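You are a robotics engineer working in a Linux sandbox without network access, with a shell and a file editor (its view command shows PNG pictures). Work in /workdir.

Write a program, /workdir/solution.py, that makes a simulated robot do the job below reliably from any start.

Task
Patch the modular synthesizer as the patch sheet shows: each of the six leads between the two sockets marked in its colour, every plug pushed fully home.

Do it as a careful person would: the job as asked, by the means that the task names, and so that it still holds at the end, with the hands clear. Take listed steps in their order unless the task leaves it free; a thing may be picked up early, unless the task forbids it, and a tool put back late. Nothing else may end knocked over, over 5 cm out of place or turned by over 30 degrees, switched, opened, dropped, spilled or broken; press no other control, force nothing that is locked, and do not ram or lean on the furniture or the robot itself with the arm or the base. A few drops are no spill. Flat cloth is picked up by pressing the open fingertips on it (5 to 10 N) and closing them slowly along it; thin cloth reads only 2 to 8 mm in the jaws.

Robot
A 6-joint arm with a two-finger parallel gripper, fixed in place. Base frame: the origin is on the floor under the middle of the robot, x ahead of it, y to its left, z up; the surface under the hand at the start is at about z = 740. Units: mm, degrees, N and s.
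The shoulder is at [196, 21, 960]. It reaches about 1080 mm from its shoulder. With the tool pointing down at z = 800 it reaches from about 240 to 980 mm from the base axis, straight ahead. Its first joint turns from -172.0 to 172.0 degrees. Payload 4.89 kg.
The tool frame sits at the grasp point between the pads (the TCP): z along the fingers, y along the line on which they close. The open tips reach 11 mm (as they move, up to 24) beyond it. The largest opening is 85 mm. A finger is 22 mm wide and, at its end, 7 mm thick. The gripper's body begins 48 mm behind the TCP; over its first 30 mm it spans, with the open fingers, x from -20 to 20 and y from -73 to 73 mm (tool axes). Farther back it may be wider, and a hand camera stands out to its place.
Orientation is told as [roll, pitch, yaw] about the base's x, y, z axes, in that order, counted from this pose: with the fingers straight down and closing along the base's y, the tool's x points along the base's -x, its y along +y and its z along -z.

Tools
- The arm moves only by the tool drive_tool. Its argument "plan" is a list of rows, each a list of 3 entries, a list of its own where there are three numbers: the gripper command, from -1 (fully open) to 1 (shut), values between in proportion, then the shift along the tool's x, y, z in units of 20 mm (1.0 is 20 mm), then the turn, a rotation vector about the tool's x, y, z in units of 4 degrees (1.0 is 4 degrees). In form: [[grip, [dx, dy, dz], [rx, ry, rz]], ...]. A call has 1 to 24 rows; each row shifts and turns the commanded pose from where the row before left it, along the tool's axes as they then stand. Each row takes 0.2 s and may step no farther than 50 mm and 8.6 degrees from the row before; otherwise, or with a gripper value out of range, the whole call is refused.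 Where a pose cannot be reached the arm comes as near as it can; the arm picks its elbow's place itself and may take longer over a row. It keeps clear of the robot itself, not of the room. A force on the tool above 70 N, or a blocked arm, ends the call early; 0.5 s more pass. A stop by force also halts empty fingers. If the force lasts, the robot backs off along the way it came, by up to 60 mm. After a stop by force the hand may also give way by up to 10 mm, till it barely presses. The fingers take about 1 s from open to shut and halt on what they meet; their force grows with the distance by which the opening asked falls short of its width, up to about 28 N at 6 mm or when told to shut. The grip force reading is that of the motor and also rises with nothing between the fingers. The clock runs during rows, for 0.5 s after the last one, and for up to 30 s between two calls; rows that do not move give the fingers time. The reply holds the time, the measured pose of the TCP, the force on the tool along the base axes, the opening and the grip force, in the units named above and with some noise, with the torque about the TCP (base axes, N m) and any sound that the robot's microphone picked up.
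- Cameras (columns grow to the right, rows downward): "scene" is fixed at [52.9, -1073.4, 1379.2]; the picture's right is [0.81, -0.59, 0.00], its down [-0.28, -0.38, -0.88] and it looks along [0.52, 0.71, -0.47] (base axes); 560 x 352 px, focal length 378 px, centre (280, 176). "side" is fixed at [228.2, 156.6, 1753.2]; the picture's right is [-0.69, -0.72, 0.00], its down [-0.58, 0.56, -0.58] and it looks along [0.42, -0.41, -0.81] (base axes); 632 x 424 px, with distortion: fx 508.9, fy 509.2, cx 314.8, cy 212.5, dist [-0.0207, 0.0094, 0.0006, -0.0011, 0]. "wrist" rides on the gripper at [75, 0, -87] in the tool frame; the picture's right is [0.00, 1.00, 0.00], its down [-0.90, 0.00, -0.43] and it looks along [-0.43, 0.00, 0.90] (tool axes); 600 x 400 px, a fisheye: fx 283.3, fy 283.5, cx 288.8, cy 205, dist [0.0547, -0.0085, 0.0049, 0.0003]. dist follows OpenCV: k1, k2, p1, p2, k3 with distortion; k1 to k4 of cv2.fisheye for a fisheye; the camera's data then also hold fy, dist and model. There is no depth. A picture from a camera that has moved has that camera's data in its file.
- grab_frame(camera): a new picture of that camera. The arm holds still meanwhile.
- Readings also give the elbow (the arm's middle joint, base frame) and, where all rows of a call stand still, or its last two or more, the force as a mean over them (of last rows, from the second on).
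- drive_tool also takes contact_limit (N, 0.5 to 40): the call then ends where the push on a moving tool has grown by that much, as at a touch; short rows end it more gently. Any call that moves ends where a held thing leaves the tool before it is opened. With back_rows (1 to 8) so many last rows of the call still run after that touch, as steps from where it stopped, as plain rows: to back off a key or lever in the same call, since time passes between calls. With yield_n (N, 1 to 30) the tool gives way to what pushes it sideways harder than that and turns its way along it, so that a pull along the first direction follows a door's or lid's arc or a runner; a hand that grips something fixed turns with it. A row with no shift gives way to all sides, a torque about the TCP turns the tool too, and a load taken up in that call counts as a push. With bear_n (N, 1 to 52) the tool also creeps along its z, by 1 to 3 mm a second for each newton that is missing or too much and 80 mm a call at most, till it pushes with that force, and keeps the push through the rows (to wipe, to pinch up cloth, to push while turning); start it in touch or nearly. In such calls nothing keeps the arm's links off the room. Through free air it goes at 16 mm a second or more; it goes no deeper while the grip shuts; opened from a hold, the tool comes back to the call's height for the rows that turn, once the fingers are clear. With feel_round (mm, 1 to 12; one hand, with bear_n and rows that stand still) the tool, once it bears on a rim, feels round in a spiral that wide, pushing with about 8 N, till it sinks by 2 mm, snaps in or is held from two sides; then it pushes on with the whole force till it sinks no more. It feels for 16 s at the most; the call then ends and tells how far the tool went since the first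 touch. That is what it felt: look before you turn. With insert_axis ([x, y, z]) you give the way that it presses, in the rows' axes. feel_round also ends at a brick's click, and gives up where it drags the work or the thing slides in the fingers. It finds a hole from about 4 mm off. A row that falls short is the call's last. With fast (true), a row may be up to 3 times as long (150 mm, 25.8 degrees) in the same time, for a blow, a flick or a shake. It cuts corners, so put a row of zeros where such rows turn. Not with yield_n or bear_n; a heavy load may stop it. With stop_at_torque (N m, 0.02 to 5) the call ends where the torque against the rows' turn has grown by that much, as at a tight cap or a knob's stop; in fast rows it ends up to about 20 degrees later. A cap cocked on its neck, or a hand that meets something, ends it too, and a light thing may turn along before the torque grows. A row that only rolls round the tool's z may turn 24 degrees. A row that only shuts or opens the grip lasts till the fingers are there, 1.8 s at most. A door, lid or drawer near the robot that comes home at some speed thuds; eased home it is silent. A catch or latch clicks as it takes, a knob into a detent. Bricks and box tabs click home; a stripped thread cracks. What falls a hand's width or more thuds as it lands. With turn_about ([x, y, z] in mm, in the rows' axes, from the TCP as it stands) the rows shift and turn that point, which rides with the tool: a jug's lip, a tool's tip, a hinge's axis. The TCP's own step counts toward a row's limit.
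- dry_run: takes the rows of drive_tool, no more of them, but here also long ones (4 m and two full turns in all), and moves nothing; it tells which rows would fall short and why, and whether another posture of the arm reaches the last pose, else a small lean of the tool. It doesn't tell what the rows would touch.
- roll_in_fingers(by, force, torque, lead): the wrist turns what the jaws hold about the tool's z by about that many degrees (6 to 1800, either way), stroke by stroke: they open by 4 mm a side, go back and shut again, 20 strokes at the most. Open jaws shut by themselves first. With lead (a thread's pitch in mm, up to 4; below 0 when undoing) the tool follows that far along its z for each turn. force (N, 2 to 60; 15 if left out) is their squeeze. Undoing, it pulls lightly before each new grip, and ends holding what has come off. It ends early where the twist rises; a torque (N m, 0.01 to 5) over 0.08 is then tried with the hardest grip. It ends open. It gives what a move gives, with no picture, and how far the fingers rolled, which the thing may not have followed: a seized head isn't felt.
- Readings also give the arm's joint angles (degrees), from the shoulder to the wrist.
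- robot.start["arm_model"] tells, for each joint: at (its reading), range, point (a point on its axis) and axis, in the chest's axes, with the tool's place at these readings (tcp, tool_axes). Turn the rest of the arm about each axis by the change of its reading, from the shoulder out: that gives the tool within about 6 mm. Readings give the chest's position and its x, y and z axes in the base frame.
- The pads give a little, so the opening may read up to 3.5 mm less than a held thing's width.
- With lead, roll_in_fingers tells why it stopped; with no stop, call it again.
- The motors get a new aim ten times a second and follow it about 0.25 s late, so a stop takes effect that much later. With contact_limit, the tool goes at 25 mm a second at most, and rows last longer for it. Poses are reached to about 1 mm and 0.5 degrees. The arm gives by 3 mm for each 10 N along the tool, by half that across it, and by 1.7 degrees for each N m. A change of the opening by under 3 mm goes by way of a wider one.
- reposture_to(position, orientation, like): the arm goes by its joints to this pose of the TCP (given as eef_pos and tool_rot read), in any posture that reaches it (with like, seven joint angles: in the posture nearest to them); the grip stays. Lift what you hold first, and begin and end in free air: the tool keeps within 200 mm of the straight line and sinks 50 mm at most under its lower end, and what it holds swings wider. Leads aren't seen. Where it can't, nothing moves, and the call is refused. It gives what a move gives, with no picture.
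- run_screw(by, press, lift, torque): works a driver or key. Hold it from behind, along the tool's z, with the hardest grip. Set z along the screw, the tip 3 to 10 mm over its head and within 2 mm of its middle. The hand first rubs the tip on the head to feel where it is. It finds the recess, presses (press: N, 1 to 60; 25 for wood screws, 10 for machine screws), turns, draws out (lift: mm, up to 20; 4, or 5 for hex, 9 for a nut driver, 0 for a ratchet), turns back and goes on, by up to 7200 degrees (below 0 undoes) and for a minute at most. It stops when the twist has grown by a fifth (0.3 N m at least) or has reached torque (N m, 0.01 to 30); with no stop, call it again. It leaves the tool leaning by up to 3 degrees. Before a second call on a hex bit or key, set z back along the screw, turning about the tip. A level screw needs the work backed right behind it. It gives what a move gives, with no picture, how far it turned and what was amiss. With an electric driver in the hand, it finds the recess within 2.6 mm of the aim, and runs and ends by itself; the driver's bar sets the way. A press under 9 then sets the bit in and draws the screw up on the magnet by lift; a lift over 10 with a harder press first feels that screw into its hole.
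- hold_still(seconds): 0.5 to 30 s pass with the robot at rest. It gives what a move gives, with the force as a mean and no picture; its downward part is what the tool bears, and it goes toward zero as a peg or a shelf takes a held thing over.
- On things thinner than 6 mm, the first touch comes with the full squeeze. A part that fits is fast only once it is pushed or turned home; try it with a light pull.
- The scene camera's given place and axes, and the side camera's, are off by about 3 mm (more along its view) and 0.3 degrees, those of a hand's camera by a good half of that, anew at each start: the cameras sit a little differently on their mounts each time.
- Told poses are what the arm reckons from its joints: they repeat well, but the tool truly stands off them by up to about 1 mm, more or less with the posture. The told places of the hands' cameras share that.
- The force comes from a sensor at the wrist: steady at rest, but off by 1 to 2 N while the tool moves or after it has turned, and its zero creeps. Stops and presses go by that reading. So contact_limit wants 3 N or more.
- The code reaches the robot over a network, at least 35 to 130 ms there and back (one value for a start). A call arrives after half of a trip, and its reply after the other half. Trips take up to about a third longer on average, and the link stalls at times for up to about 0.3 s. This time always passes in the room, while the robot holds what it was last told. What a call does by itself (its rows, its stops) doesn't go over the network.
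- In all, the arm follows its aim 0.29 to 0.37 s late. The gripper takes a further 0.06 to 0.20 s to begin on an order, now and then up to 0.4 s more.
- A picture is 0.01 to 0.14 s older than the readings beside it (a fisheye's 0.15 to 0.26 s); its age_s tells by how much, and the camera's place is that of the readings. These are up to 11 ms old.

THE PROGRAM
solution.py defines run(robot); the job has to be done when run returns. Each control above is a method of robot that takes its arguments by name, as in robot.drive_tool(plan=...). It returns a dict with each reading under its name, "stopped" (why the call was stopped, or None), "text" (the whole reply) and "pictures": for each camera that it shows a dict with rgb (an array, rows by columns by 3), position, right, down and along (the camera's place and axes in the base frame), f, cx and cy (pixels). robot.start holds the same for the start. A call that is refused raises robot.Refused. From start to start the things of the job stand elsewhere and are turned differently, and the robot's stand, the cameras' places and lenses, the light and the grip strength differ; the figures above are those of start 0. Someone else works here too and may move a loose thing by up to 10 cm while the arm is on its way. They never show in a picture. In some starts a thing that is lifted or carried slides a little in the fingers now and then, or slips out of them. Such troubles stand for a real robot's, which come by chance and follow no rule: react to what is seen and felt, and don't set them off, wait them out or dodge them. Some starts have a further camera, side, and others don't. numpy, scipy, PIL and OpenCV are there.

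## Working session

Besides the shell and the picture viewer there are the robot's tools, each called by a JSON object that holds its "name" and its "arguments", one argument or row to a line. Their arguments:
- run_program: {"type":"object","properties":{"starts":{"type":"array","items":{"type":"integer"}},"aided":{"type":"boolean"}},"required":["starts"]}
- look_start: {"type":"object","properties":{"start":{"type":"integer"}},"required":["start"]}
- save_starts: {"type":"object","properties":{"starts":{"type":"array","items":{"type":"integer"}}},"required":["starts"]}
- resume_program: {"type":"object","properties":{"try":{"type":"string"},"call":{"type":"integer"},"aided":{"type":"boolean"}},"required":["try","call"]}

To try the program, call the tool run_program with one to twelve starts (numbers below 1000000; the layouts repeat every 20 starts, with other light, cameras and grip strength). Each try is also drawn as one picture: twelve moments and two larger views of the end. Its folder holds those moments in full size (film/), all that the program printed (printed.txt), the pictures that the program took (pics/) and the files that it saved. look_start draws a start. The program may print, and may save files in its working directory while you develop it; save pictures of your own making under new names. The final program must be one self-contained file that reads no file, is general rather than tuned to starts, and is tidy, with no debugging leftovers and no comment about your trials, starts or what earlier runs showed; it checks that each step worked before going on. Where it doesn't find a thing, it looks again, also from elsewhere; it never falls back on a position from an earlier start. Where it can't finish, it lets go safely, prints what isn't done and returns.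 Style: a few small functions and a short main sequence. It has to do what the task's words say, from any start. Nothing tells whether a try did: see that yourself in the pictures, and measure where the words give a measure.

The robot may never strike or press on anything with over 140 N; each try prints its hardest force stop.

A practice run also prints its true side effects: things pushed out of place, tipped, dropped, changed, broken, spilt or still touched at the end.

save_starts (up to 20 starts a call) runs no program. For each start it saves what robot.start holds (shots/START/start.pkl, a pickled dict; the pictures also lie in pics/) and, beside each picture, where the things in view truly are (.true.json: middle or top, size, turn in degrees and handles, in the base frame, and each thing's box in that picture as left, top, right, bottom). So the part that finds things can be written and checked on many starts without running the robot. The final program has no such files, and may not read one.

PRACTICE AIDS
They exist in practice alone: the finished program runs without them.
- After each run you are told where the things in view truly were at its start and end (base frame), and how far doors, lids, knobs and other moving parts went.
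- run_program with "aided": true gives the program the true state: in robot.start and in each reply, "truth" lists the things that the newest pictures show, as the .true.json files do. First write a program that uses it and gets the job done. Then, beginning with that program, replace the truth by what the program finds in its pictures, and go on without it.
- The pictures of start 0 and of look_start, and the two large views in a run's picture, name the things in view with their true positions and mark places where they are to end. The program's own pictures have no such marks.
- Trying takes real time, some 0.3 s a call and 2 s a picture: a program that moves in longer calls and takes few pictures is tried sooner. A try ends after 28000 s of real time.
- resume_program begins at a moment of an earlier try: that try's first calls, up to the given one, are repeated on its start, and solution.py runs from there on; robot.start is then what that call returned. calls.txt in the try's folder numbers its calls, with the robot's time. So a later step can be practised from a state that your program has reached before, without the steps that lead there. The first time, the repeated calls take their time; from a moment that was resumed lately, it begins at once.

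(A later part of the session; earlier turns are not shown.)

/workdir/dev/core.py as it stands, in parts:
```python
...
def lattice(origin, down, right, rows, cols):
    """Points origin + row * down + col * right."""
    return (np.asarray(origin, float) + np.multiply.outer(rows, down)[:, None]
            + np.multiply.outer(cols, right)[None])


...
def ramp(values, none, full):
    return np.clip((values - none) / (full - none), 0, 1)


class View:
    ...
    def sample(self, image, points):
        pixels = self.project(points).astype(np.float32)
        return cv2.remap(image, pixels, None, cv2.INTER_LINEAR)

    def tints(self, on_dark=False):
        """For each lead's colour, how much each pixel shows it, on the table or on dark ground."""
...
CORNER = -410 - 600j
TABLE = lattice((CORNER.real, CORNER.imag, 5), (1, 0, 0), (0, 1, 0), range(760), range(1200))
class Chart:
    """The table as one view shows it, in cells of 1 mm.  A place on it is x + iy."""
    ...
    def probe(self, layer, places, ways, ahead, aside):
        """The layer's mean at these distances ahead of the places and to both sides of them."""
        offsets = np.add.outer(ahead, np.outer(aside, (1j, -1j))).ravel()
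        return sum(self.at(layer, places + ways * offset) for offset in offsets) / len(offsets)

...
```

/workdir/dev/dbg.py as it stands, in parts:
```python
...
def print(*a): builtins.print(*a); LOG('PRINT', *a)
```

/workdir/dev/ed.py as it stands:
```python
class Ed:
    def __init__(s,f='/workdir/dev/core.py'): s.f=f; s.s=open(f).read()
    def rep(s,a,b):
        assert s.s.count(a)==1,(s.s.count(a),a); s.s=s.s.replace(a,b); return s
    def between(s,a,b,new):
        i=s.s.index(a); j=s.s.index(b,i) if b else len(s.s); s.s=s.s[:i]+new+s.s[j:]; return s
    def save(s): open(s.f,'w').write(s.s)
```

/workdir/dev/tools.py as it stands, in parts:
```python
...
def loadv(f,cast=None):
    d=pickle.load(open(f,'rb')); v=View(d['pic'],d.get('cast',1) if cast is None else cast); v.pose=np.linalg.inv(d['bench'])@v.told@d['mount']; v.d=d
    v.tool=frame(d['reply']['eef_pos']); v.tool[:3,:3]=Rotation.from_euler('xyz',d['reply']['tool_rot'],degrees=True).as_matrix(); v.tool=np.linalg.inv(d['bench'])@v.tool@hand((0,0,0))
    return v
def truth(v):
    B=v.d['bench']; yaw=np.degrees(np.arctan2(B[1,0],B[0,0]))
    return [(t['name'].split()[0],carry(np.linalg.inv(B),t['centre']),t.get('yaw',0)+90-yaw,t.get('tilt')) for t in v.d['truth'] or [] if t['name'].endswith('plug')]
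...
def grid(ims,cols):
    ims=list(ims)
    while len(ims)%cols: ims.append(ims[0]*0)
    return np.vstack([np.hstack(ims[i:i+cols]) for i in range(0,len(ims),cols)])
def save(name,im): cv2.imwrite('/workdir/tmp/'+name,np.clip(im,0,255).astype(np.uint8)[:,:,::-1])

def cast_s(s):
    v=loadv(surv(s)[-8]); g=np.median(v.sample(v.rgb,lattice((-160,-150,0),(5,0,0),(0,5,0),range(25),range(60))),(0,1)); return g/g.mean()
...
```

```bash
cd /workdir && grep -n "red" runs/011_start6/log.txt | cut -c1-200 | head -30; cat dev/t9.py; df -h /workdir | tail -1; du -sh runs
```

```text
63:[213 423s] aim red from (-120,-270,320) (-98,-182,124°)0.81/0.0,0.0 -> (-90,-193,124°)
64:[215 430s] aim red from (-90,-194,161) (-76,-216,-52°)0.88/0.0,0.0 (-104,-184,-72°)0.76/0.0,0.0 -> (-84,-205,-52°)
65:[218 437s] aim red from (-84,-205,161) (-46,-244,-48°)0.75/0.0,0.4 (-58,-260,-60°)0.73/0.0,0.4 (-96,-188,124°)0.70/0.0,0.0 -> (-55,-234,-48°)
66:[220 440s] aim red from (-55,-238,161) (-60,-256,-60°)0.85/0.0,0.4 (-44,-244,-44°)0.73/0.0,0.4 -> (-67,-244,-60°)
69:[225 448s] PRINT red lead: the fingers missed the lead; trying again
70:[227 452s] aim red from (-119,-270,320) (-98,-180,124°)0.77/0.0,0.0 (-60,-252,-64°)0.69/0.0,0.5 -> (-90,-191,124°)
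71:[229 458s] aim red from (-90,-191,161) (-76,-214,-56°)0.89/0.0,0.0 (-102,-182,-72°)0.77/0.0,0.0 -> (-84,-203,-56°)
72:[232 466s] aim red from (-84,-203,161) (-98,-182,124°)0.81/0.0,0.0 (-62,-254,-64°)0.80/0.0,0.4 (-44,-244,-48°)0.71/0.0,0.4 -> (-90,-193,124°)
73:[235 474s] aim red from (-90,-194,161) (-76,-214,-56°)0.90/0.0,0.0 (-104,-180,-72°)0.76/0.0,0.0 -> (-84,-203,-56°)
74:[239 486s] aim red from (-119,270,321)  -> None
75:[241 490s] aim red from (-159,-0,321) (-102,-176,124°)0.88/0.0,0.0 -> (-94,-187,124°)
76:[243 496s] aim red from (-94,-187,161) (-102,-182,-72°)0.78/0.0,0.0 (-76,-212,-52°)0.77/0.0,0.0 -> (-84,-201,-52°)
77:[246 504s] aim red from (-85,-201,161) (-98,-182,124°)0.87/0.0,0.0 (-60,-258,-64°)0.79/0.0,0.4 (-44,-246,-48°)0.73/0.0,0.4 -> (-90,-193,124°)
78:[249 512s] aim red from (-90,-194,161) (-76,-214,-56°)0.91/0.0,0.0 (-98,-180,-36°)0.76/0.0,0.0 -> (-109,-172,-36°)
79:[253 522s] aim red from (-20,-330,280) (-100,-178,124°)0.82/0.0,0.0 (-62,-250,-64°)0.70/0.0,0.5 -> (-92,-189,124°)
80:[256 530s] aim red from (-93,-190,161) (-78,-212,-56°)0.85/0.0,0.0 (-102,-182,-72°)0.77/0.0,0.0 -> (-86,-201,-56°)
81:[259 538s] aim red from (-85,-201,161) (-62,-254,-64°)0.79/0.0,0.4 (-98,-182,124°)0.78/0.0,0.0 (-46,-242,-48°)0.68/0.0,0.4 -> (-90,-193,124°)
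82:[262 546s] aim red from (-90,-193,161) (-76,-216,-56°)0.86/0.0,0.0 (-104,-180,-72°)0.78/0.0,0.0 -> (-84,-205,-56°)
83:[266 558s] aim red from (-20,330,278)  -> None
84:[266 558s] PRINT red lead: the lead was not found; trying again
85:[268 563s] aim red from (-119,-271,319) (-98,-178,124°)0.85/0.0,0.0 (-60,-252,-64°)0.68/0.0,0.5 -> (-90,-189,124°)
86:[270 570s] aim red from (-91,-189,162) (-78,-212,-56°)0.85/0.0,0.0 (-104,-180,-72°)0.77/0.0,0.0 -> (-86,-201,-56°)
87:[273 578s] aim red from (-85,-201,161) (-62,-254,-64°)0.80/0.0,0.4 (-98,-184,124°)0.78/0.0,0.0 -> (-90,-195,124°)
88:[276 586s] aim red from (-90,-196,161) (-76,-214,-56°)0.92/0.0,0.0 (-102,-182,-72°)0.78/0.0,0.0 -> (-84,-203,-56°)
89:[280 598s] aim red from (-118,270,321)  -> None
90:[282 601s] aim red from (-161,0,320) (-102,-176,124°)0.88/0.0,0.0 -> (-94,-187,124°)
91:[284 607s] aim red from (-93,-188,161) (-76,-212,-52°)0.79/0.0,0.0 (-104,-180,-72°)0.77/0.0,0.0 -> (-84,-201,-52°)
92:[287 615s] aim red from (-85,-201,161) (-98,-182,124°)0.88/0.0,0.0 (-60,-256,-64°)0.77/0.0,0.4 -> (-90,-193,124°)
93:[290 622s] aim red from (-90,-194,161) (-76,-216,-56°)0.86/0.0,0.0 (-106,-172,128°)0.81/0.0,0.0 -> (-98,-183,128°)
95:[295 632s] PRINT red lead: the fingers missed the lead; trying again
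from tools import *
ims=[]
for s in range(20):
    f=surv(s); c=cast_s(s); t0=time.time()
    p=read_marks(loadv(f[-3],c)); o=working_order(p)
    if s==0: print({k:v[:,1:].tolist() for k,v in p.items()},o); p0=p
    assert all(sorted(p[k].tolist())==sorted(p0[k].tolist()) for k in p0)
    out=[]; im=0
    for k,cols in ((-4,'blue white yellow'),(-1,'green red orange')):
        v=loadv(f[k],c); ch=Chart(v,v.tool); T=truth(v)
        im=np.maximum(im,(show(ch.leads)+(ch.room==0)[...,None]*np.float32([90,0,90] if k==-1 else [0,90,90]))*(TABLE[...,1:2]*(1 if k==-4 else -1)>-100))
        for col in cols.split():
            ch.scores=[]; F=ch.find(col,PLUG_PATTERN,0.45,20); r=[]
            for P,sc in zip(F[:3],ch.scores):
                e=min([(np.linalg.norm(carry(P,(8,0,0))[:2]-t[1][:2]),(head_of(P)-t[2]+180)%360-180) for t in T if t[0]==col],default=(99,0))
                r.append(f'{sc:.2f}'+('' if e[0]<4.5 and abs(e[1])<5 else 'x' if e[0]>12 else f'({e[0]:.0f},{e[1]:.0f})'))
            out.append(col[0]+' '+' '.join(r))
    print(s,' | '.join(out),f'{time.time()-t0:.1f}s')
    ims.append(cv2.resize(im[::-1,::-1],None,fx=.36,fy=.36,interpolation=cv2.INTER_AREA))
save('a.png',grid(ims,4))
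/dev/vda        252G  2.3G   79G   3% /
871M	runs
```

```bash
cd /workdir && cat > dev/t14.py <<'E'
from tools import *
def top(v,c,half=110,sc=3,z=5):
    s=np.arange(-half,half,1/sc)
    return v.sample(v.rgb,lattice((c[0],c[1],z),(-1,0,0),(0,-1,0),s,s))
if __name__=='__main__':
    ims=[]
    for f,c in [('011_start17/v095',(-130,290)),('011_start17/v098',(-130,290)),('011_start17/v105',(-130,290)),('011_start6/v213',(-70,-220)),('011_start6/v215',(-70,-220)),('011_start6/v220',(-70,-220))]:
        v=loadv(f'runs/{f}.pkl'); ims.append(top(v,c,110,2.5))
    save('a.png',grid(ims,3))
E
python3 dev/t14.py
```

```text
(no output)
```

View /workdir/tmp/a.png

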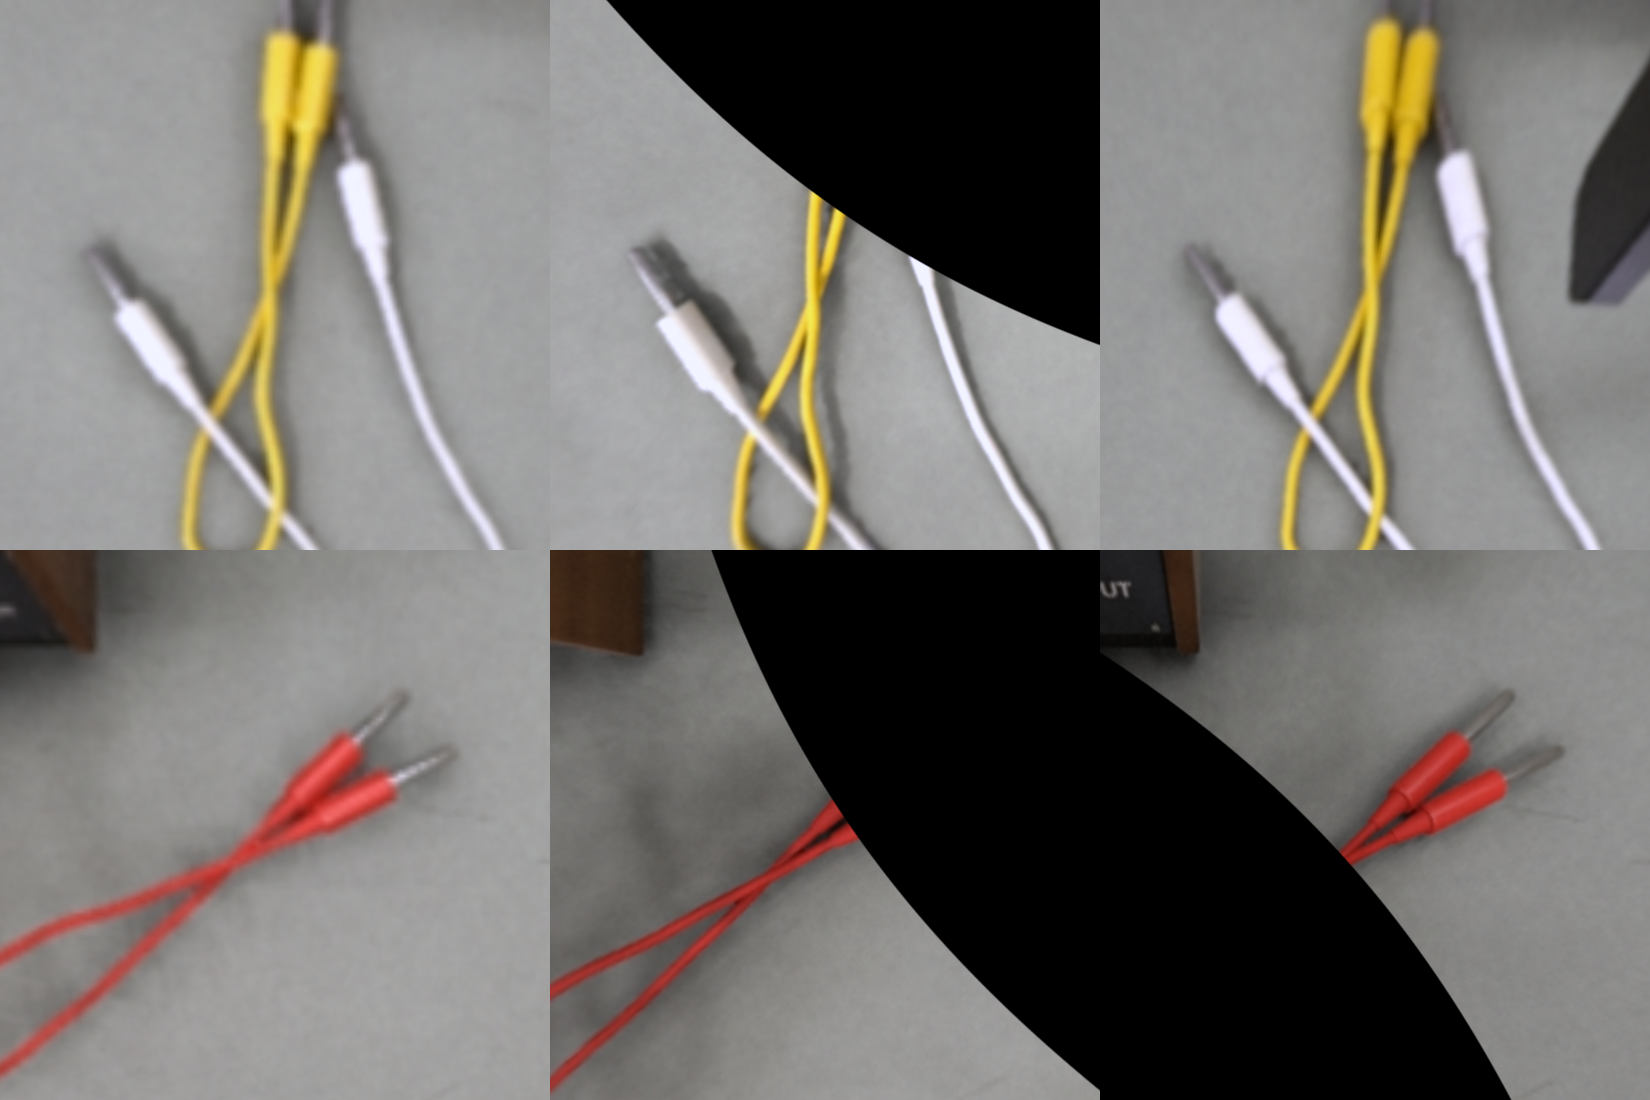

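```bash
cd /workdir && grep -h "white" runs/011_start6/log.txt runs/011_start12/log.txt runs/010_*/log.txt runs/009_*/log.txt | cut -c1-200; ls -d runs/*; for d in runs/*; do echo -n "$(ls $d/v*.pkl 2>/dev/null | wc -l) "; done; sed -n 66,69p runs/011_start6/log.txt | cut -c1-250
```

```text
[118 224s] aim white from (-122,269,321) (126,314,-12°)0.82/0.0,0.0 (124,278,-12°)0.80/0.0,0.0 -> (113,317,-12°)
[120 229s] aim white from (113,316,160) (122,278,-12°)0.99/0.0,0.0 (124,314,-12°)0.99/0.0,0.0 -> (111,317,-12°)
[127 245s] held white tip [-0.0, -1.3, 0.4] pitch -0.1 contrast 0.38 open 12.7 [-0.1, 1.0, -1.1]
[135 260s] aim white from (-120,270,320)  -> None
[137 264s] aim white from (-117,-270,321)  -> None
[139 268s] aim white from (-162,-0,320)  -> None
[141 272s] aim white from (-20,330,279)  -> None
[143 277s] aim white from (-19,-330,283)  -> None
[154 309s] held white tip [-0.0, -1.1, -0.2] pitch 0.6 contrast 0.39 open 12.7 [0.4, 1.1, -1.4]
[162 323s] aim white from (-120,269,319) (-152,122,84°)0.75/0.0,0.0 -> (-153,108,84°)
[164 328s] aim white from (-152,109,161) (-152,122,84°)0.77/0.0,0.0 -> (-153,108,84°)
[170 340s] held white tip [-0.0, -0.9, 0.3] pitch -0.1 contrast 0.39 open 12.7 [0.4, 1.1, -0.7]
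[117 216s] aim white from (-121,270,320) (168,242,-24°)0.89/0.0,0.0 (148,206,-28°)0.81/0.0,0.0 -> (-14,320,36°) CABLE
[119 220s] aim white from (-13,321,159) (148,206,-28°)0.90/0.0,0.0 -> (-10,322,20°) CABLE
[128 237s] aim white from (-121,270,320) (-74,222,-4°)0.96/0.0,0.0 (-38,316,4°)0.94/0.0,0.0 -> (-88,223,-4°)
[130 241s] aim white from (-88,223,161) (-72,222,-4°)0.99/0.0,0.0 (-34,316,4°)0.92/0.0,0.0 -> (-86,223,-4°)
[137 255s] held white tip [-0.0, -0.4, -0.7] pitch 0.1 contrast 0.37 open 12.8 [-0.3, -0.2, -1.0]
[145 269s] aim white from (-120,271,319) (-190,162,88°)0.74/0.0,0.0 -> None
[147 274s] aim white from (-120,-270,319)  -> None
[149 277s] aim white from (-159,-0,321) (-188,164,88°)0.83/0.0,0.0 -> (-188,150,88°)
[151 281s] aim white from (-187,151,161) (-188,174,88°)0.75/0.0,0.0 -> (-188,160,88°)
[157 294s] held white tip [-0.1, 0.7, -0.7] pitch 2.7 contrast 0.37 open 12.8 [-7.1, -0.1, 2.1]
[172 317s] PRINT white lead: the plug did not snap home; trying again
[178 329s] aim white from (-118,270,319) (-212,22,88°)0.77/0.0,0.0 -> (-212,8,88°)
[180 333s] aim white from (-212,8,161) (-212,26,84°)0.76/0.0,0.0 -> (-213,12,84°)
[186 345s] held white tip [-0.0, 0.9, -2.4] pitch 0.5 contrast 0.38 open 13.1 [-4.5, 0.2, 1.2]
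[128 223s] aim white from (-120,270,320) (168,242,-24°)0.84/c0.00 (150,206,-24°)0.75/c0.00 (-36,574,-96°)0.70/c0.00 10 -> None
[130 226s] aim white from (0,330,290) (164,242,-28°)0.93/c0.00 (146,206,-28°)0.88/c0.00 10 -> None
[132 230s] aim white from (-150,0,320) (-14,290,140°)0.51/c0.00 0 -> None
[134 234s] aim white from (-120,-270,320)  0 -> None
[136 238s] aim white from (-120,270,320) (168,242,-24°)0.82/c0.00 (150,206,-24°)0.76/c0.00 (-36,574,-96°)0.68/c0.00 486 -> (-12,322,28°)
[138 243s] aim white from (-12,322,159) (-44,610,-84°)0.64/c0.00 (-44,630,80°)0.56/c0.00 (-286,572,-180°)0.53/c0.05 306 -> (-292,570,0°)
[140 248s] aim white from (-292,570,159) (-146,496,8°)0.68/c0.09 (-258,490,12°)0.59/c0.00 (-348,484,176°)0.55/c0.00 306 -> (-440,474,0°)
[142 252s] aim white from (-440,474,159) (-436,528,-96°)0.69/c0.08 (-372,610,44°)0.52/c0.01 198 -> (-290,508,4°)
[145 258s] aim white from (0,330,290) (164,242,-28°)0.91/c0.00 (146,206,-28°)0.85/c0.00 (-8,322,168°)0.50/c0.00 450 -> (-10,322,24°)
[147 262s] aim white from (-10,322,159) (-48,600,-92°)0.68/c0.00 (-44,626,80°)0.58/c0.00 (-266,572,-180°)0.57/c0.06 288 -> (-282,568,8°)
[149 267s] aim white from (-282,568,159) (-126,504,8°)0.63/c0.00 (-262,494,12°)0.56/c0.02 (-192,498,-180°)0.52/c0.00 324 -> (-406,478,4°)
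[151 271s] aim white from (-406,478,159) (-442,526,-88°)0.72/c0.22 (-386,600,168°)0.62/c0.31 (-366,596,-4°)0.56/c0.24 288 -> (-252,510,0°)
[154 279s] aim white from (-150,0,320) (-16,292,136°)0.50/c0.00 0 -> None
[156 282s] aim white from (-120,-270,320)  0 -> None
runs/002_start6
runs/003_start6
runs/004_start6
runs/005_start0
runs/005_start14
runs/005_start3
runs/006_start1
runs/006_start10
runs/006_start2
runs/006_start4
runs/006_start5
runs/006_start6
runs/006_start7
runs/006_start8
runs/006_start9
runs/007_start11
runs/007_start12
runs/007_start13
runs/007_start15
runs/007_start16
runs/007_start17
runs/007_start18
runs/007_start19
runs/008_start0
runs/008_start17
runs/008_start8
runs/009_start12
runs/009_start17
runs/009_start6
runs/010_start12
runs/010_start5
runs/010_start6
runs/011_start12
runs/011_start17
runs/011_start6
0 0 0 9 9 9 9 9 9 9 9 9 10 9 9 11 9 9 9 9 9 9 9 26 26 26 41 11 23 7 7 7 58 121 110 [220 440s] aim red from (-55,-238,161) (-60,-256,-60°)0.85/0.0,0.4 (-44,-244,-44°)0.73/0.0,0.4 -> (-67,-244,-60°)
[222 444s]     [] stopped in row 6: the force on the tool changed by as much as was asked; the commanded pose now lies on the row's line, as far along as the tool got [-1.2, 0.3, 1.8] [-68.0, -240.0, 46.0]
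[223 446s] took 0.0 37.7 0.2
[225 448s] PRINT red lead: the fingers missed the lead; trying again
```

```bash
cd /workdir && cat > dev/t15.py <<'E'
from t14 import *
ims=[];ims2=[]
for f,c in [('011_start6/v135',(-130,150)),('011_start6/v162',(-150,120)),('011_start6/v164',(-150,120)),('011_start12/v145',(-190,160)),('011_start12/v151',(-190,160))]:
    v=loadv(f'runs/{f}.pkl'); h=150 if 'v135' in f else 75
    ims.append(top(v,c,h,165/h))
    v.rgb=np.dstack([v.tints()['white']*255]*3); ims2.append(top(v,c,h,165/h))
v=loadv('runs/011_start6/v135.pkl');w=loadv('runs/011_start12/v151.pkl')
save('a.png',np.vstack([grid(ims+ims2,5),cv2.resize(np.hstack([v.rgb,w.rgb]),(1650,550))]))
E
python3 dev/t15.py
```

```text
(no output)
```

View /workdir/tmp/a.png

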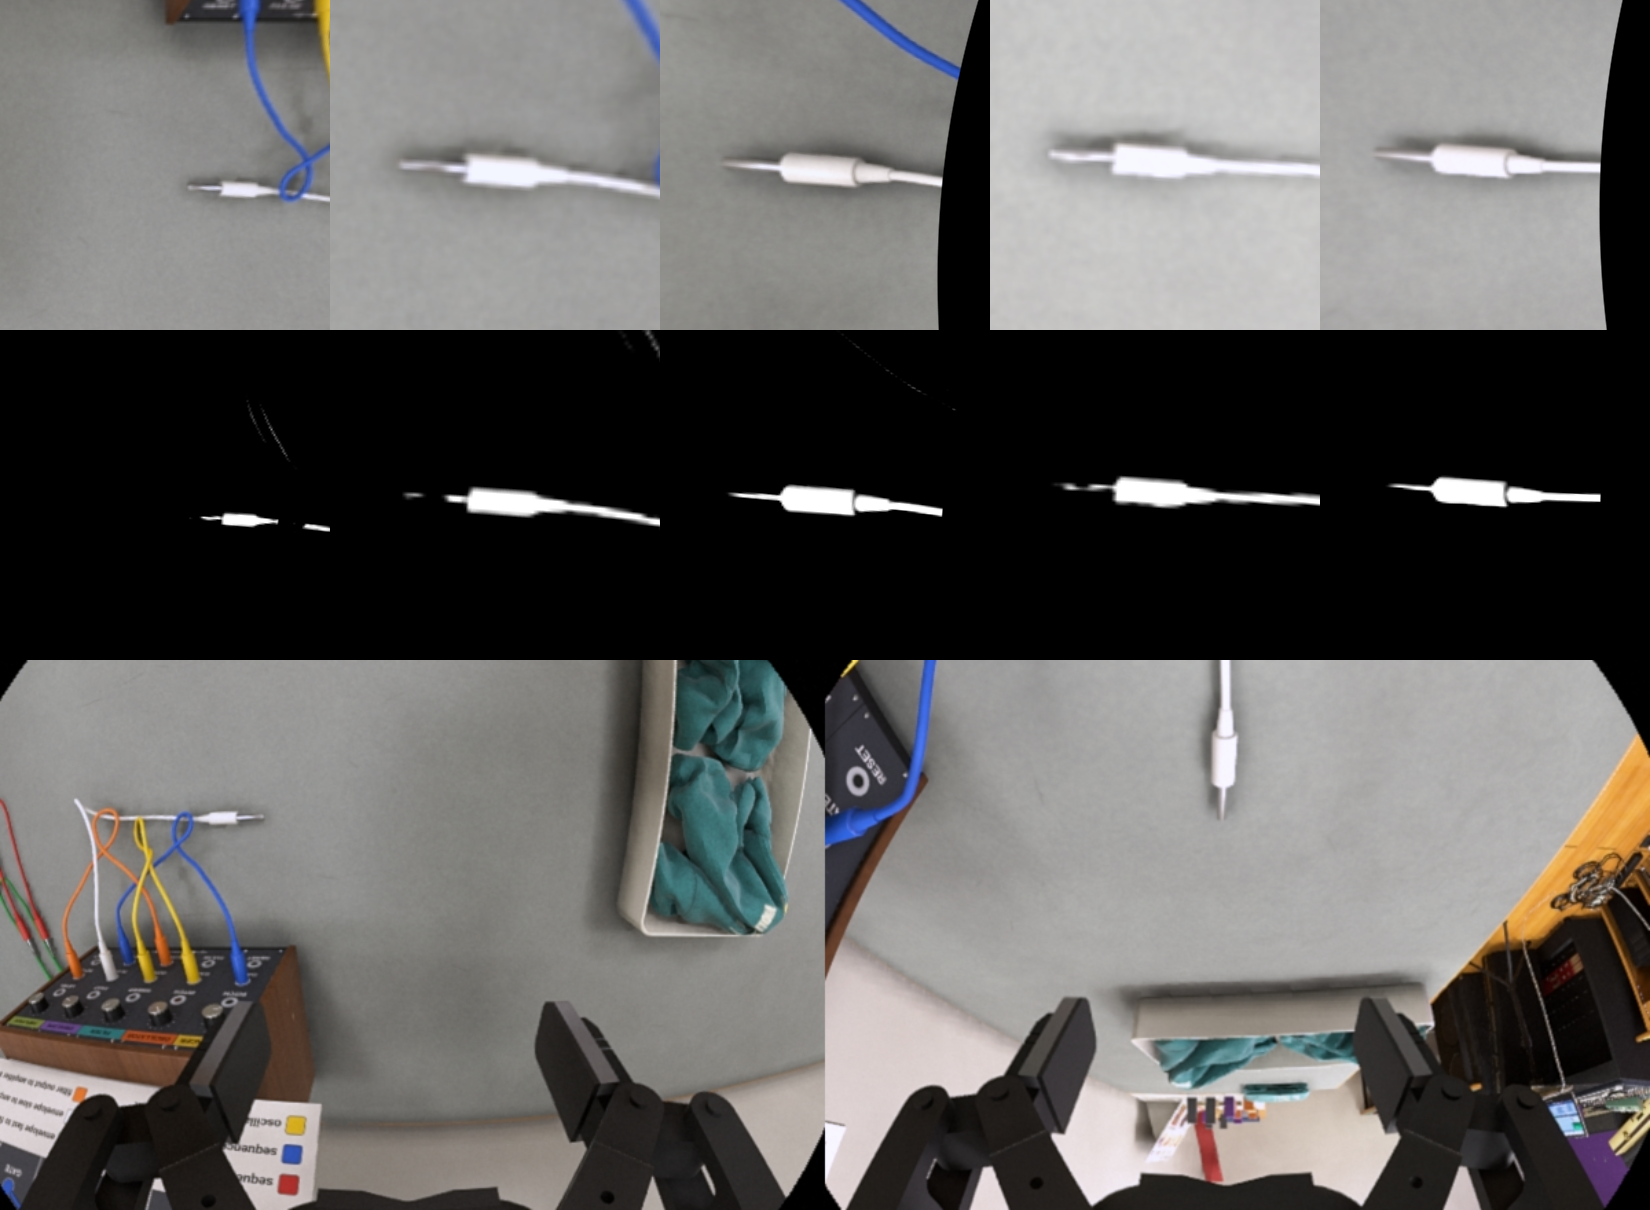

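```bash
cd /workdir/dev && python3 - <<'E'
from ed import Ed
e=Ed()
e.rep('''        near = (np.hypot(x, 1.6 * y) < 1.45 * z).T
        self.leads = dict(zip(tints, cv2.split(layers * (free * near)[..., None])))
''','''        self.near = free * (np.hypot(x, 1.6 * y) < 1.45 * z).T
        self.hidden = 1 - view.sample(seen, TABLE)
        self.leads = dict(zip(tints, cv2.split(layers)))
''')
e.rep('''        layer = self.leads[colour]
        places = CORNER + np.argwhere(layer[::2, ::2] > 0.4) @ (2, 2j)
''','''        sure, maybe = self.leads[colour], self.leads[colour] + self.hidden
        places = CORNER + np.argwhere((sure * self.near)[::2, ::2] > 0.4) @ (2, 2j)
''')
e.rep('''self.probe(layer, places[:, None], ways, ahead, aside)''','''self.probe(sure if weight > 0 else maybe, places[:, None], ways, ahead, aside)''')
e.save()
E
cat > t16.py <<'E'
# cache charts
from tools import *
import os,zlib
from multiprocessing import Pool
def key(f): return '/workdir/tmp/ch/'+'_'.join(f.split('/')[-2:])
def make(f):
    v=loadv(f)
    if v.d['reply']['opening']<80 or np.allclose(v.d['bench'],np.eye(4)) or v.tool[2,3]>400: return
    run=f.split('/')[-2]; s=int(run.split('start')[1])
    if run[:3]<'008': v=loadv(f,cast_s(s))
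    if int(f[-7:-4])<=10 and not 240<v.tool[2,3]: return
    ch=Chart(v,v.tool)
    q=lambda a:np.uint8(np.clip(a,0,1)*255)
    d=dict(leads={k:q(a) for k,a in ch.leads.items()},near=ch.near,hidden=q(ch.hidden),T=truth(v),tool=v.tool,f=f)
    open(key(f),'wb').write(zlib.compress(pickle.dumps(d),1))
def load(k):
    d=pickle.loads(zlib.decompress(open(k,'rb').read())); ch=Chart.__new__(Chart)
    ch.leads={k:np.float32(a)/255 for k,a in d['leads'].items()}; ch.near=d['near']; ch.hidden=np.float32(d['hidden'])/255; ch.T=d['T']; ch.tool=d['tool']; ch.f=d['f']
    return ch
if __name__=='__main__':
    os.makedirs('/workdir/tmp/ch',exist_ok=True)
    F=[f for f in sorted(glob.glob('/workdir/runs/%s_*/v*.pkl'%sys.argv[1])) if not ('011_start17' in f and int(f[-7:-4])>140 or '011_start6' in f and int(f[-7:-4])>260)]
    with Pool(2) as p: p.map(make,F)
    print(len(glob.glob('/workdir/tmp/ch/*')))
E
cd ..; time python3 dev/t16.py '*'
```

```text
multiprocessing.pool.RemoteTraceback: 
"""
Traceback (most recent call last):
  File "/workdir/dev/t16.py", line 7, in make
    v=loadv(f)
  File "/workdir/dev/tools.py", line 5, in loadv
    d=pickle.load(open(f,'rb')); v=View(d['pic'],d.get('cast',1) if cast is None else cast); v.pose=np.linalg.inv(d['bench'])@v.told@d['mount']; v.d=d
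                                   ~~~~^^^^^^^^^^^^^^^^^^^^^^^^^^^^^^^^^^^^^^^^^^^^^^^^^^^^
  File "/workdir/dev/core.py", line 73, in __init__
    self.focal = np.array([picture["f"], picture["fy"]])
                                         ~~~~~~~^^^^^^
KeyError: 'fy'
"""

The above exception was the direct cause of the following exception:

Traceback (most recent call last):
  File "/workdir/dev/t16.py", line 23, in <module>
    with Pool(2) as p: p.map(make,F)
                       ~~~~~^^^^^^^^
KeyError: 'fy'

real	0m40.456s
user	1m1.662s
sys	0m13.391s
```

```bash
cd /workdir && python3 - <<'E'
import re
s=open('dev/t16.py').read()
s=s.replace("    v=loadv(f)\n    if v.d","    if os.path.exists(key(f)): return\n    try: v=loadv(f)\n    except KeyError: return\n    if v.d")
open('dev/t16.py','w').write(s)
E
time python3 dev/t16.py '*'
cat > dev/t17.py <<'E'
# synthetic hard cases
from t16 import *
def synth(seed):
    r=np.random.default_rng(seed); K=3; N=240; im=np.zeros((N*K,N*K),np.float32); T=[]
    wide=r.uniform(1,1.3); cw=r.uniform(4,4.6)*wide
    def P(z): return np.int32(np.round(np.c_[np.imag(z),np.real(z)]*K*16+ (K-1)*8))
    def strand(p,h,n,k,w):
        hs=h+np.cumsum(k+np.cumsum(r.normal(0,0.0006,n))); z=p+np.cumsum(np.exp(1j*hs)); z=np.r_[p,z]; nrm=1j*np.exp(1j*np.r_[h,hs])*w/2
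        for i in range(len(z)-1): cv2.fillConvexPoly(im,P(np.array([z[i]+nrm[i],z[i+1]+nrm[i+1],z[i+1]-nrm[i+1],z[i]-nrm[i]])),1,shift=4)
    shine=r.random()<0.4
    def plug(p,h):
        w=np.exp(1j*h); R=6.4*wide; e=r.uniform(0,4)*(r.random()<0.6)
        a=np.linspace(-np.pi/2,np.pi/2,9); cap=16+e*np.cos(a)+1j*R*np.sin(a)
        cv2.fillPoly(im,[P(p+w*np.r_[cap,-cap])],1,shift=4)
        cv2.fillPoly(im,[P(p+w*np.array([-16+4.5j*wide,-30+3j*wide,-30-3j*wide,-16-4.5j*wide]))],1,shift=4)
        strand(p-30*w,h+np.pi,130,r.normal(0,0.007),cw)
        if shine:
            o=1j*r.normal(0,0.8); b=1j*r.uniform(1,2.2); l=r.uniform(30,45)
            cv2.fillPoly(im,[P(p+w*(o+np.array([16+b,l+b*.7,l-b*.7,16-b])))],1,shift=4)
        T.append((p,h))
    c=120+120j+r.normal()+1j*r.normal(); h=r.uniform(-3.14,3.14); w=np.exp(1j*h); kind=seed%4
    if kind==0: plug(c,h)
    elif kind==1:
        plug(c,h); a=r.uniform(0,0.4); plug(c+w*(r.normal(0,12)+1j*(13+a*25+r.uniform(0,12))),h+a)
    elif kind==2:
        plug(c,h); a=r.normal(0,0.15); q=c+w*1j*r.uniform(11,25)
        strand(q,h+a,90,0,cw); strand(q,h+a+np.pi,90,0,cw)
    else:
        a=r.uniform(0,0.6); cw*=r.uniform(1,1.15); o=1j*w*r.uniform(0,4)*(a<0.15)
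        for q,hh in ((c,h),(c+o,h+a)):
            k=r.normal(0,0.006); strand(q,hh,150,k,cw); strand(q,hh+np.pi,150,-k,cw)
    if r.random()<0.3:
        q=c+w*(r.uniform(-55,-25) if kind<3 else r.uniform(-30,30)); d=w*np.exp(1j*r.uniform(1,2.1))*100
        cv2.line(im,tuple(P(np.array([q-d]))[0]),tuple(P(np.array([q+d]))[0]),0,int(K*r.uniform(5,9)),shift=4)
    im=cv2.GaussianBlur(cv2.resize(im,(N,N),interpolation=cv2.INTER_AREA),(0,0),r.uniform(0.6,2))
    im=ramp(im/cv2.dilate(im,np.ones((7,7))).clip(.5),0.3,0.75)
    ch=Chart.__new__(Chart); ch.leads={'x':im}; ch.hidden=im*0; ch.near=np.zeros((N,N),np.uint8); cv2.circle(ch.near,(120,120),60,1,-1)
    ch.P=[(CORNER+p,np.degrees(h)) for p,h in T]; ch.f=f's{seed}'
    return ch
if __name__=='__main__':
    save('a.png',np.dstack([grid([synth(i).leads['x'] for i in range(24)],6)*255]*3))
E
python3 dev/t17.py
```

```text
253
real	0m1.699s
user	0m1.820s
sys	0m0.491s
```

View /workdir/tmp/a.png

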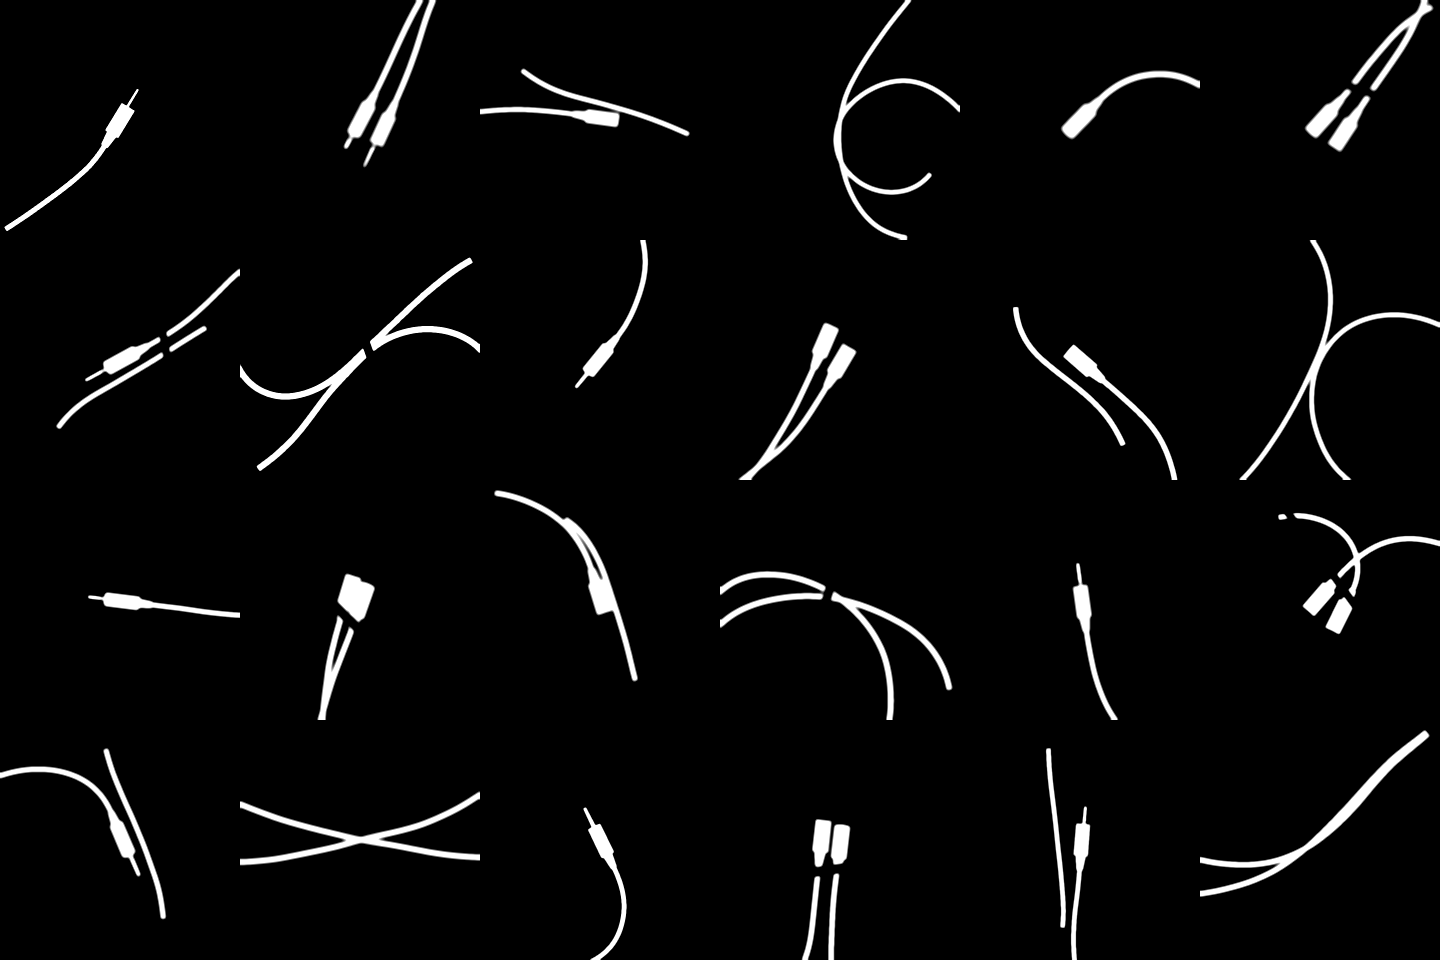

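```bash
cd /workdir && cat > dev/t18.py <<'E'
from t17 import *
FE=[(+1,(10,12,14),(4.5,)),(+1,(-6,-2,2,6),(4.5,)),(+1,(-14,-12,-10),(4.5,)),(+1,(-12,-6,0,6,12),(0,)),(+1,(-26,-23,-20),(2,)),(+1,(-42,-38,-34,-30),(0,)),(+1,(-56,-52,-48),(0,3)),
 (-1,(20,22,24),(4.5,)),(-1,(21,24,27,30),(0,)),(-1,(28,33,38,43),(4,)),(-1,(22,28,34,40),(7,)),(-1,(49,53,57),(0,3)),(-1,(49,53,57),(6,9)),(-1,(-12,-4,4,12),(10,)),(-1,(-37,-33,-29,-25),(6,)),(-1,(28,34,40),(10,13)),(-1,(-24,-22),(7,))]
H=np.arange(-180,180,4); W=np.exp(1j*np.radians(H))
def feats(ch,col):
    sure=ch.leads[col]; maybe=sure+ch.hidden
    pl=CORNER+np.argwhere((sure*ch.near)[::2,::2]>0.4)@(2,2j)
    if not len(pl): return None
    b=ch.probe(sure,pl[:,None],W,(-12,-4,4,12),(4.5,)); i,j=np.nonzero(b>0.35)
    if not len(i): return None
    return pl[i],H[j],np.float32([ch.probe(sure if s>0 else maybe,pl[i],W[j],a,d) for s,a,d in FE]).T
def item(k):
    out=[]
    if isinstance(k,int):
        ch=synth(k); r=feats(ch,'x')
        return [(ch.f,'x',[(p,h,True) for p,h in ch.P],*r)] if r else []
    ch=load(k)
    for col in ch.leads:
        r=feats(ch,col)
        if not r: continue
        P=[]
        for c,t,h,tilt in ch.T:
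            if c!=col or t[2]>20: continue
            p=complex(*t[:2]); w=np.exp(1j*np.radians(h)); L=ch.leads[col]
            if ch.probe(L,np.array([p]),w,(-20,-16,-12),(3,))<ch.probe(L,np.array([p]),-w,(-20,-16,-12),(3,)): w=-w; h+=180
            p-=8*w
            P.append((p,h,ch.probe(ch.hidden,np.array([p]),w,range(-40,57,4),(0,7))[0]==0 and ch.probe(ch.near*1.,np.array([p]),w,(-4,4),(4,))[0]==1))
        out.append((ch.f[14:],col,P,*r))
    return out
if __name__=='__main__':
    with Pool(2) as p: D=sum(p.map(item,sorted(glob.glob('tmp/ch/*'))+list(range(600))),[])
    pickle.dump(D,open('tmp/feat.pkl','wb')); print(len(D),sum(len(d[3]) for d in D))
E
time python3 dev/t18.py
cat > dev/t19.py <<'E'
from t18 import *
from scipy.optimize import linprog
import scipy.sparse as sp
D=pickle.load(open('tmp/feat.pkl','rb'))
POS=[];NEG=[]
for f,col,P,pl,h,X in D:
    neg=np.ones(len(pl),bool)
    for p,hh,ok in P:
        d=(pl-p)*np.exp(-1j*np.radians(hh)); a=abs((h-hh+180)%360-180)
        m=(abs(d.real)<5)&(abs(d.imag)<3.5)&(a<6)
        if ok and m.any(): POS.append((f,col,pl[m],h[m],X[m]))
        neg&=~((abs(d)<18))
    if neg.any(): NEG.append((f,col,pl[neg],h[neg],X[neg],len(P)))
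def ev(w,n=8):
    for real in (1,0):
        ps=sorted((float((X@w).max()),f,c) for f,c,_,_,X in POS if (f[0]!='s')==real)
        ns=sorted(((float((X@w).max()),f,c,str(p[(X@w).argmax()]),int(h[(X@w).argmax()])) for f,c,p,h,X,k in NEG if (f[0]!='s')==real and (not real or c!='orange' and (k==2 or (X@w0).max()<.85))),reverse=True)
        print('real' if real else 'syn',len(ps),np.percentile([p[0] for p in ps],[0,1,5,20,50]).round(2),len(ns),np.percentile([p[0] for p in ns],[100,99,95,80]).round(2))
        if real: print([(round(p[0],2),*p[1:]) for p in ps[:n]]); print([(round(p[0],2),*p[1:]) for p in ns[:n]])
    bad=[]
    for f,col,P,pl,h,X in D:
        for p,hh,ok in P:
            m=abs(pl-p)<(18 if f[0]!='s' or len(P)==1 else 6)
            if ok and m.any():
                i=np.flatnonzero(m)[(X[m]@w).argmax()]; d=(pl[i]-p)*np.exp(-1j*np.radians(hh)); a=abs((h[i]-hh+180)%360-180)
                if abs(d.real)>7 or abs(d.imag)>4.5 or a>9: bad.append((f,col[0],round(d.real),round(d.imag),round(a)))
    print(len(bad),bad[:16])
w0=np.array([.25,.15,.25,0,.1,.25,0,-.25,-.35,-.1,0,0,0,-.3,-.4,0,0])
if __name__=='__main__':
    ev(w0,3)
    w=w0.copy(); sg=np.array([f[0] for f in FE]); hard=[]
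    N2=[n for n in NEG if n[0][0]=='s' or n[1]!='orange' and (n[5]==2 or (n[4]@w0).max()<.85)]
    for it in range(7):
        A=np.array([X[(X@w).argmax()] for *_,X in POS]); hard+=[(k,n[4][(n[4]@w).argmax()]) for k,n in enumerate(N2)]
        B=np.array([x for k,x in hard]); ks=[k for k,x in hard]; nf=len(FE); nP=len(A); nN=len(N2)
        M=sp.bmat([[-A*sg,np.ones((nP,1)),-sp.eye(nP),None],[B*sg,-np.ones((len(B),1)),None,-sp.csr_matrix((np.ones(len(B)),(range(len(B)),ks)),shape=(len(B),nN))]])
        r=linprog(np.r_[np.full(nf,1.5),0,np.ones(nP+nN)],A_ub=M,b_ub=-np.ones(nP+len(B)))
        w=r.x[:nf]*sg; s=w.clip(0).sum(); w/=s; print(round(r.fun),w.round(2).tolist(),round(r.x[nf]/s,2),round(1/s,2))
    ev(w)
E
time python3 dev/t19.py
```

```text
Still running in the background as job /tmp/bash_jobs.1000/77e9170b8121 (pid 3017).
```

```bash
cat /tmp/bash_jobs.1000/77e9170b8121/std*; free -m; top -bn1 | head -12
```

```text
               total        used        free      shared  buff/cache   available
Mem:            3984        3233         842          13          65         751
Swap:              0           0           0
top - 04:29:27 up  1:19,  0 users,  load average: 0.00, 0.22, 0.32
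Tasks: 84 total, 1 running, 83 sleep, 0 d-sleep, 0 stopped, 0 zombie
%Cpu(s):  0.0 us,  2.4 sy,  0.0 ni, 97.6 id,  0.0 wa,  0.0 hi,  0.0 si,  0.0 st 
MiB Mem :   3984.7 total,    842.1 free,   3233.5 used,     66.3 buff/cache     
MiB Swap:      0.0 total,      0.0 free,      0.0 used.    751.3 avail Mem 

  PID USER      PR  NI    VIRT    RES    SHR S  %CPU  %MEM     TIME+ COMMAND
    1 root      10 -10   65784  13204   9928 S   0.0   0.3   0:19.16 process_a+
    2 root      20   0       0      0      0 S   0.0   0.0   0:00.00 kthreadd
    3 root      20   0       0      0      0 S   0.0   0.0   0:00.00 pool_work+
    4 root       0 -20       0      0      0 I   0.0   0.0   0:00.00 kworker/R+
    5 root       0 -20       0      0      0 I   0.0   0.0   0:00.00 kworker/R+
```

```bash
kill -- -$(cat /tmp/bash_jobs.1000/77e9170b8121/pid); cd /workdir && python3 - <<'E'
s=open('dev/t18.py').read()
s=s.replace("i,j=np.nonzero(b>0.35)","i,j=np.nonzero(b>0.55)")
s=s.replace("    return pl[i],H[j],np.float32([ch.probe(sure if s>0 else maybe,pl[i],W[j],a,d) for s,a,d in FE]).T",
"""    X=np.float32([ch.probe(sure if s>0 else maybe,pl[i],W[j],a,d) for s,a,d in FE]).T
    k=np.argsort(-(X@[.25,.2,.25,.1,.1,.1,0,-.25,-.05,-.1,0,-.1,0,-.1,-.1,0,0]))[:1000]
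    return pl[i][k],H[j][k],X[k]""")
open('dev/t18.py','w').write(s)
E
time timeout 280 python3 dev/t18.py; time timeout 280 python3 dev/t19.py
```

```text
1338 1247762
real	0m20.780s
user	0m34.897s
sys	0m3.081s
python3.13: can't open file '/workdir/dev/t19.py': [Errno 2] No such file or directory

real	0m0.037s
user	0m0.024s
sys	0m0.013s
```

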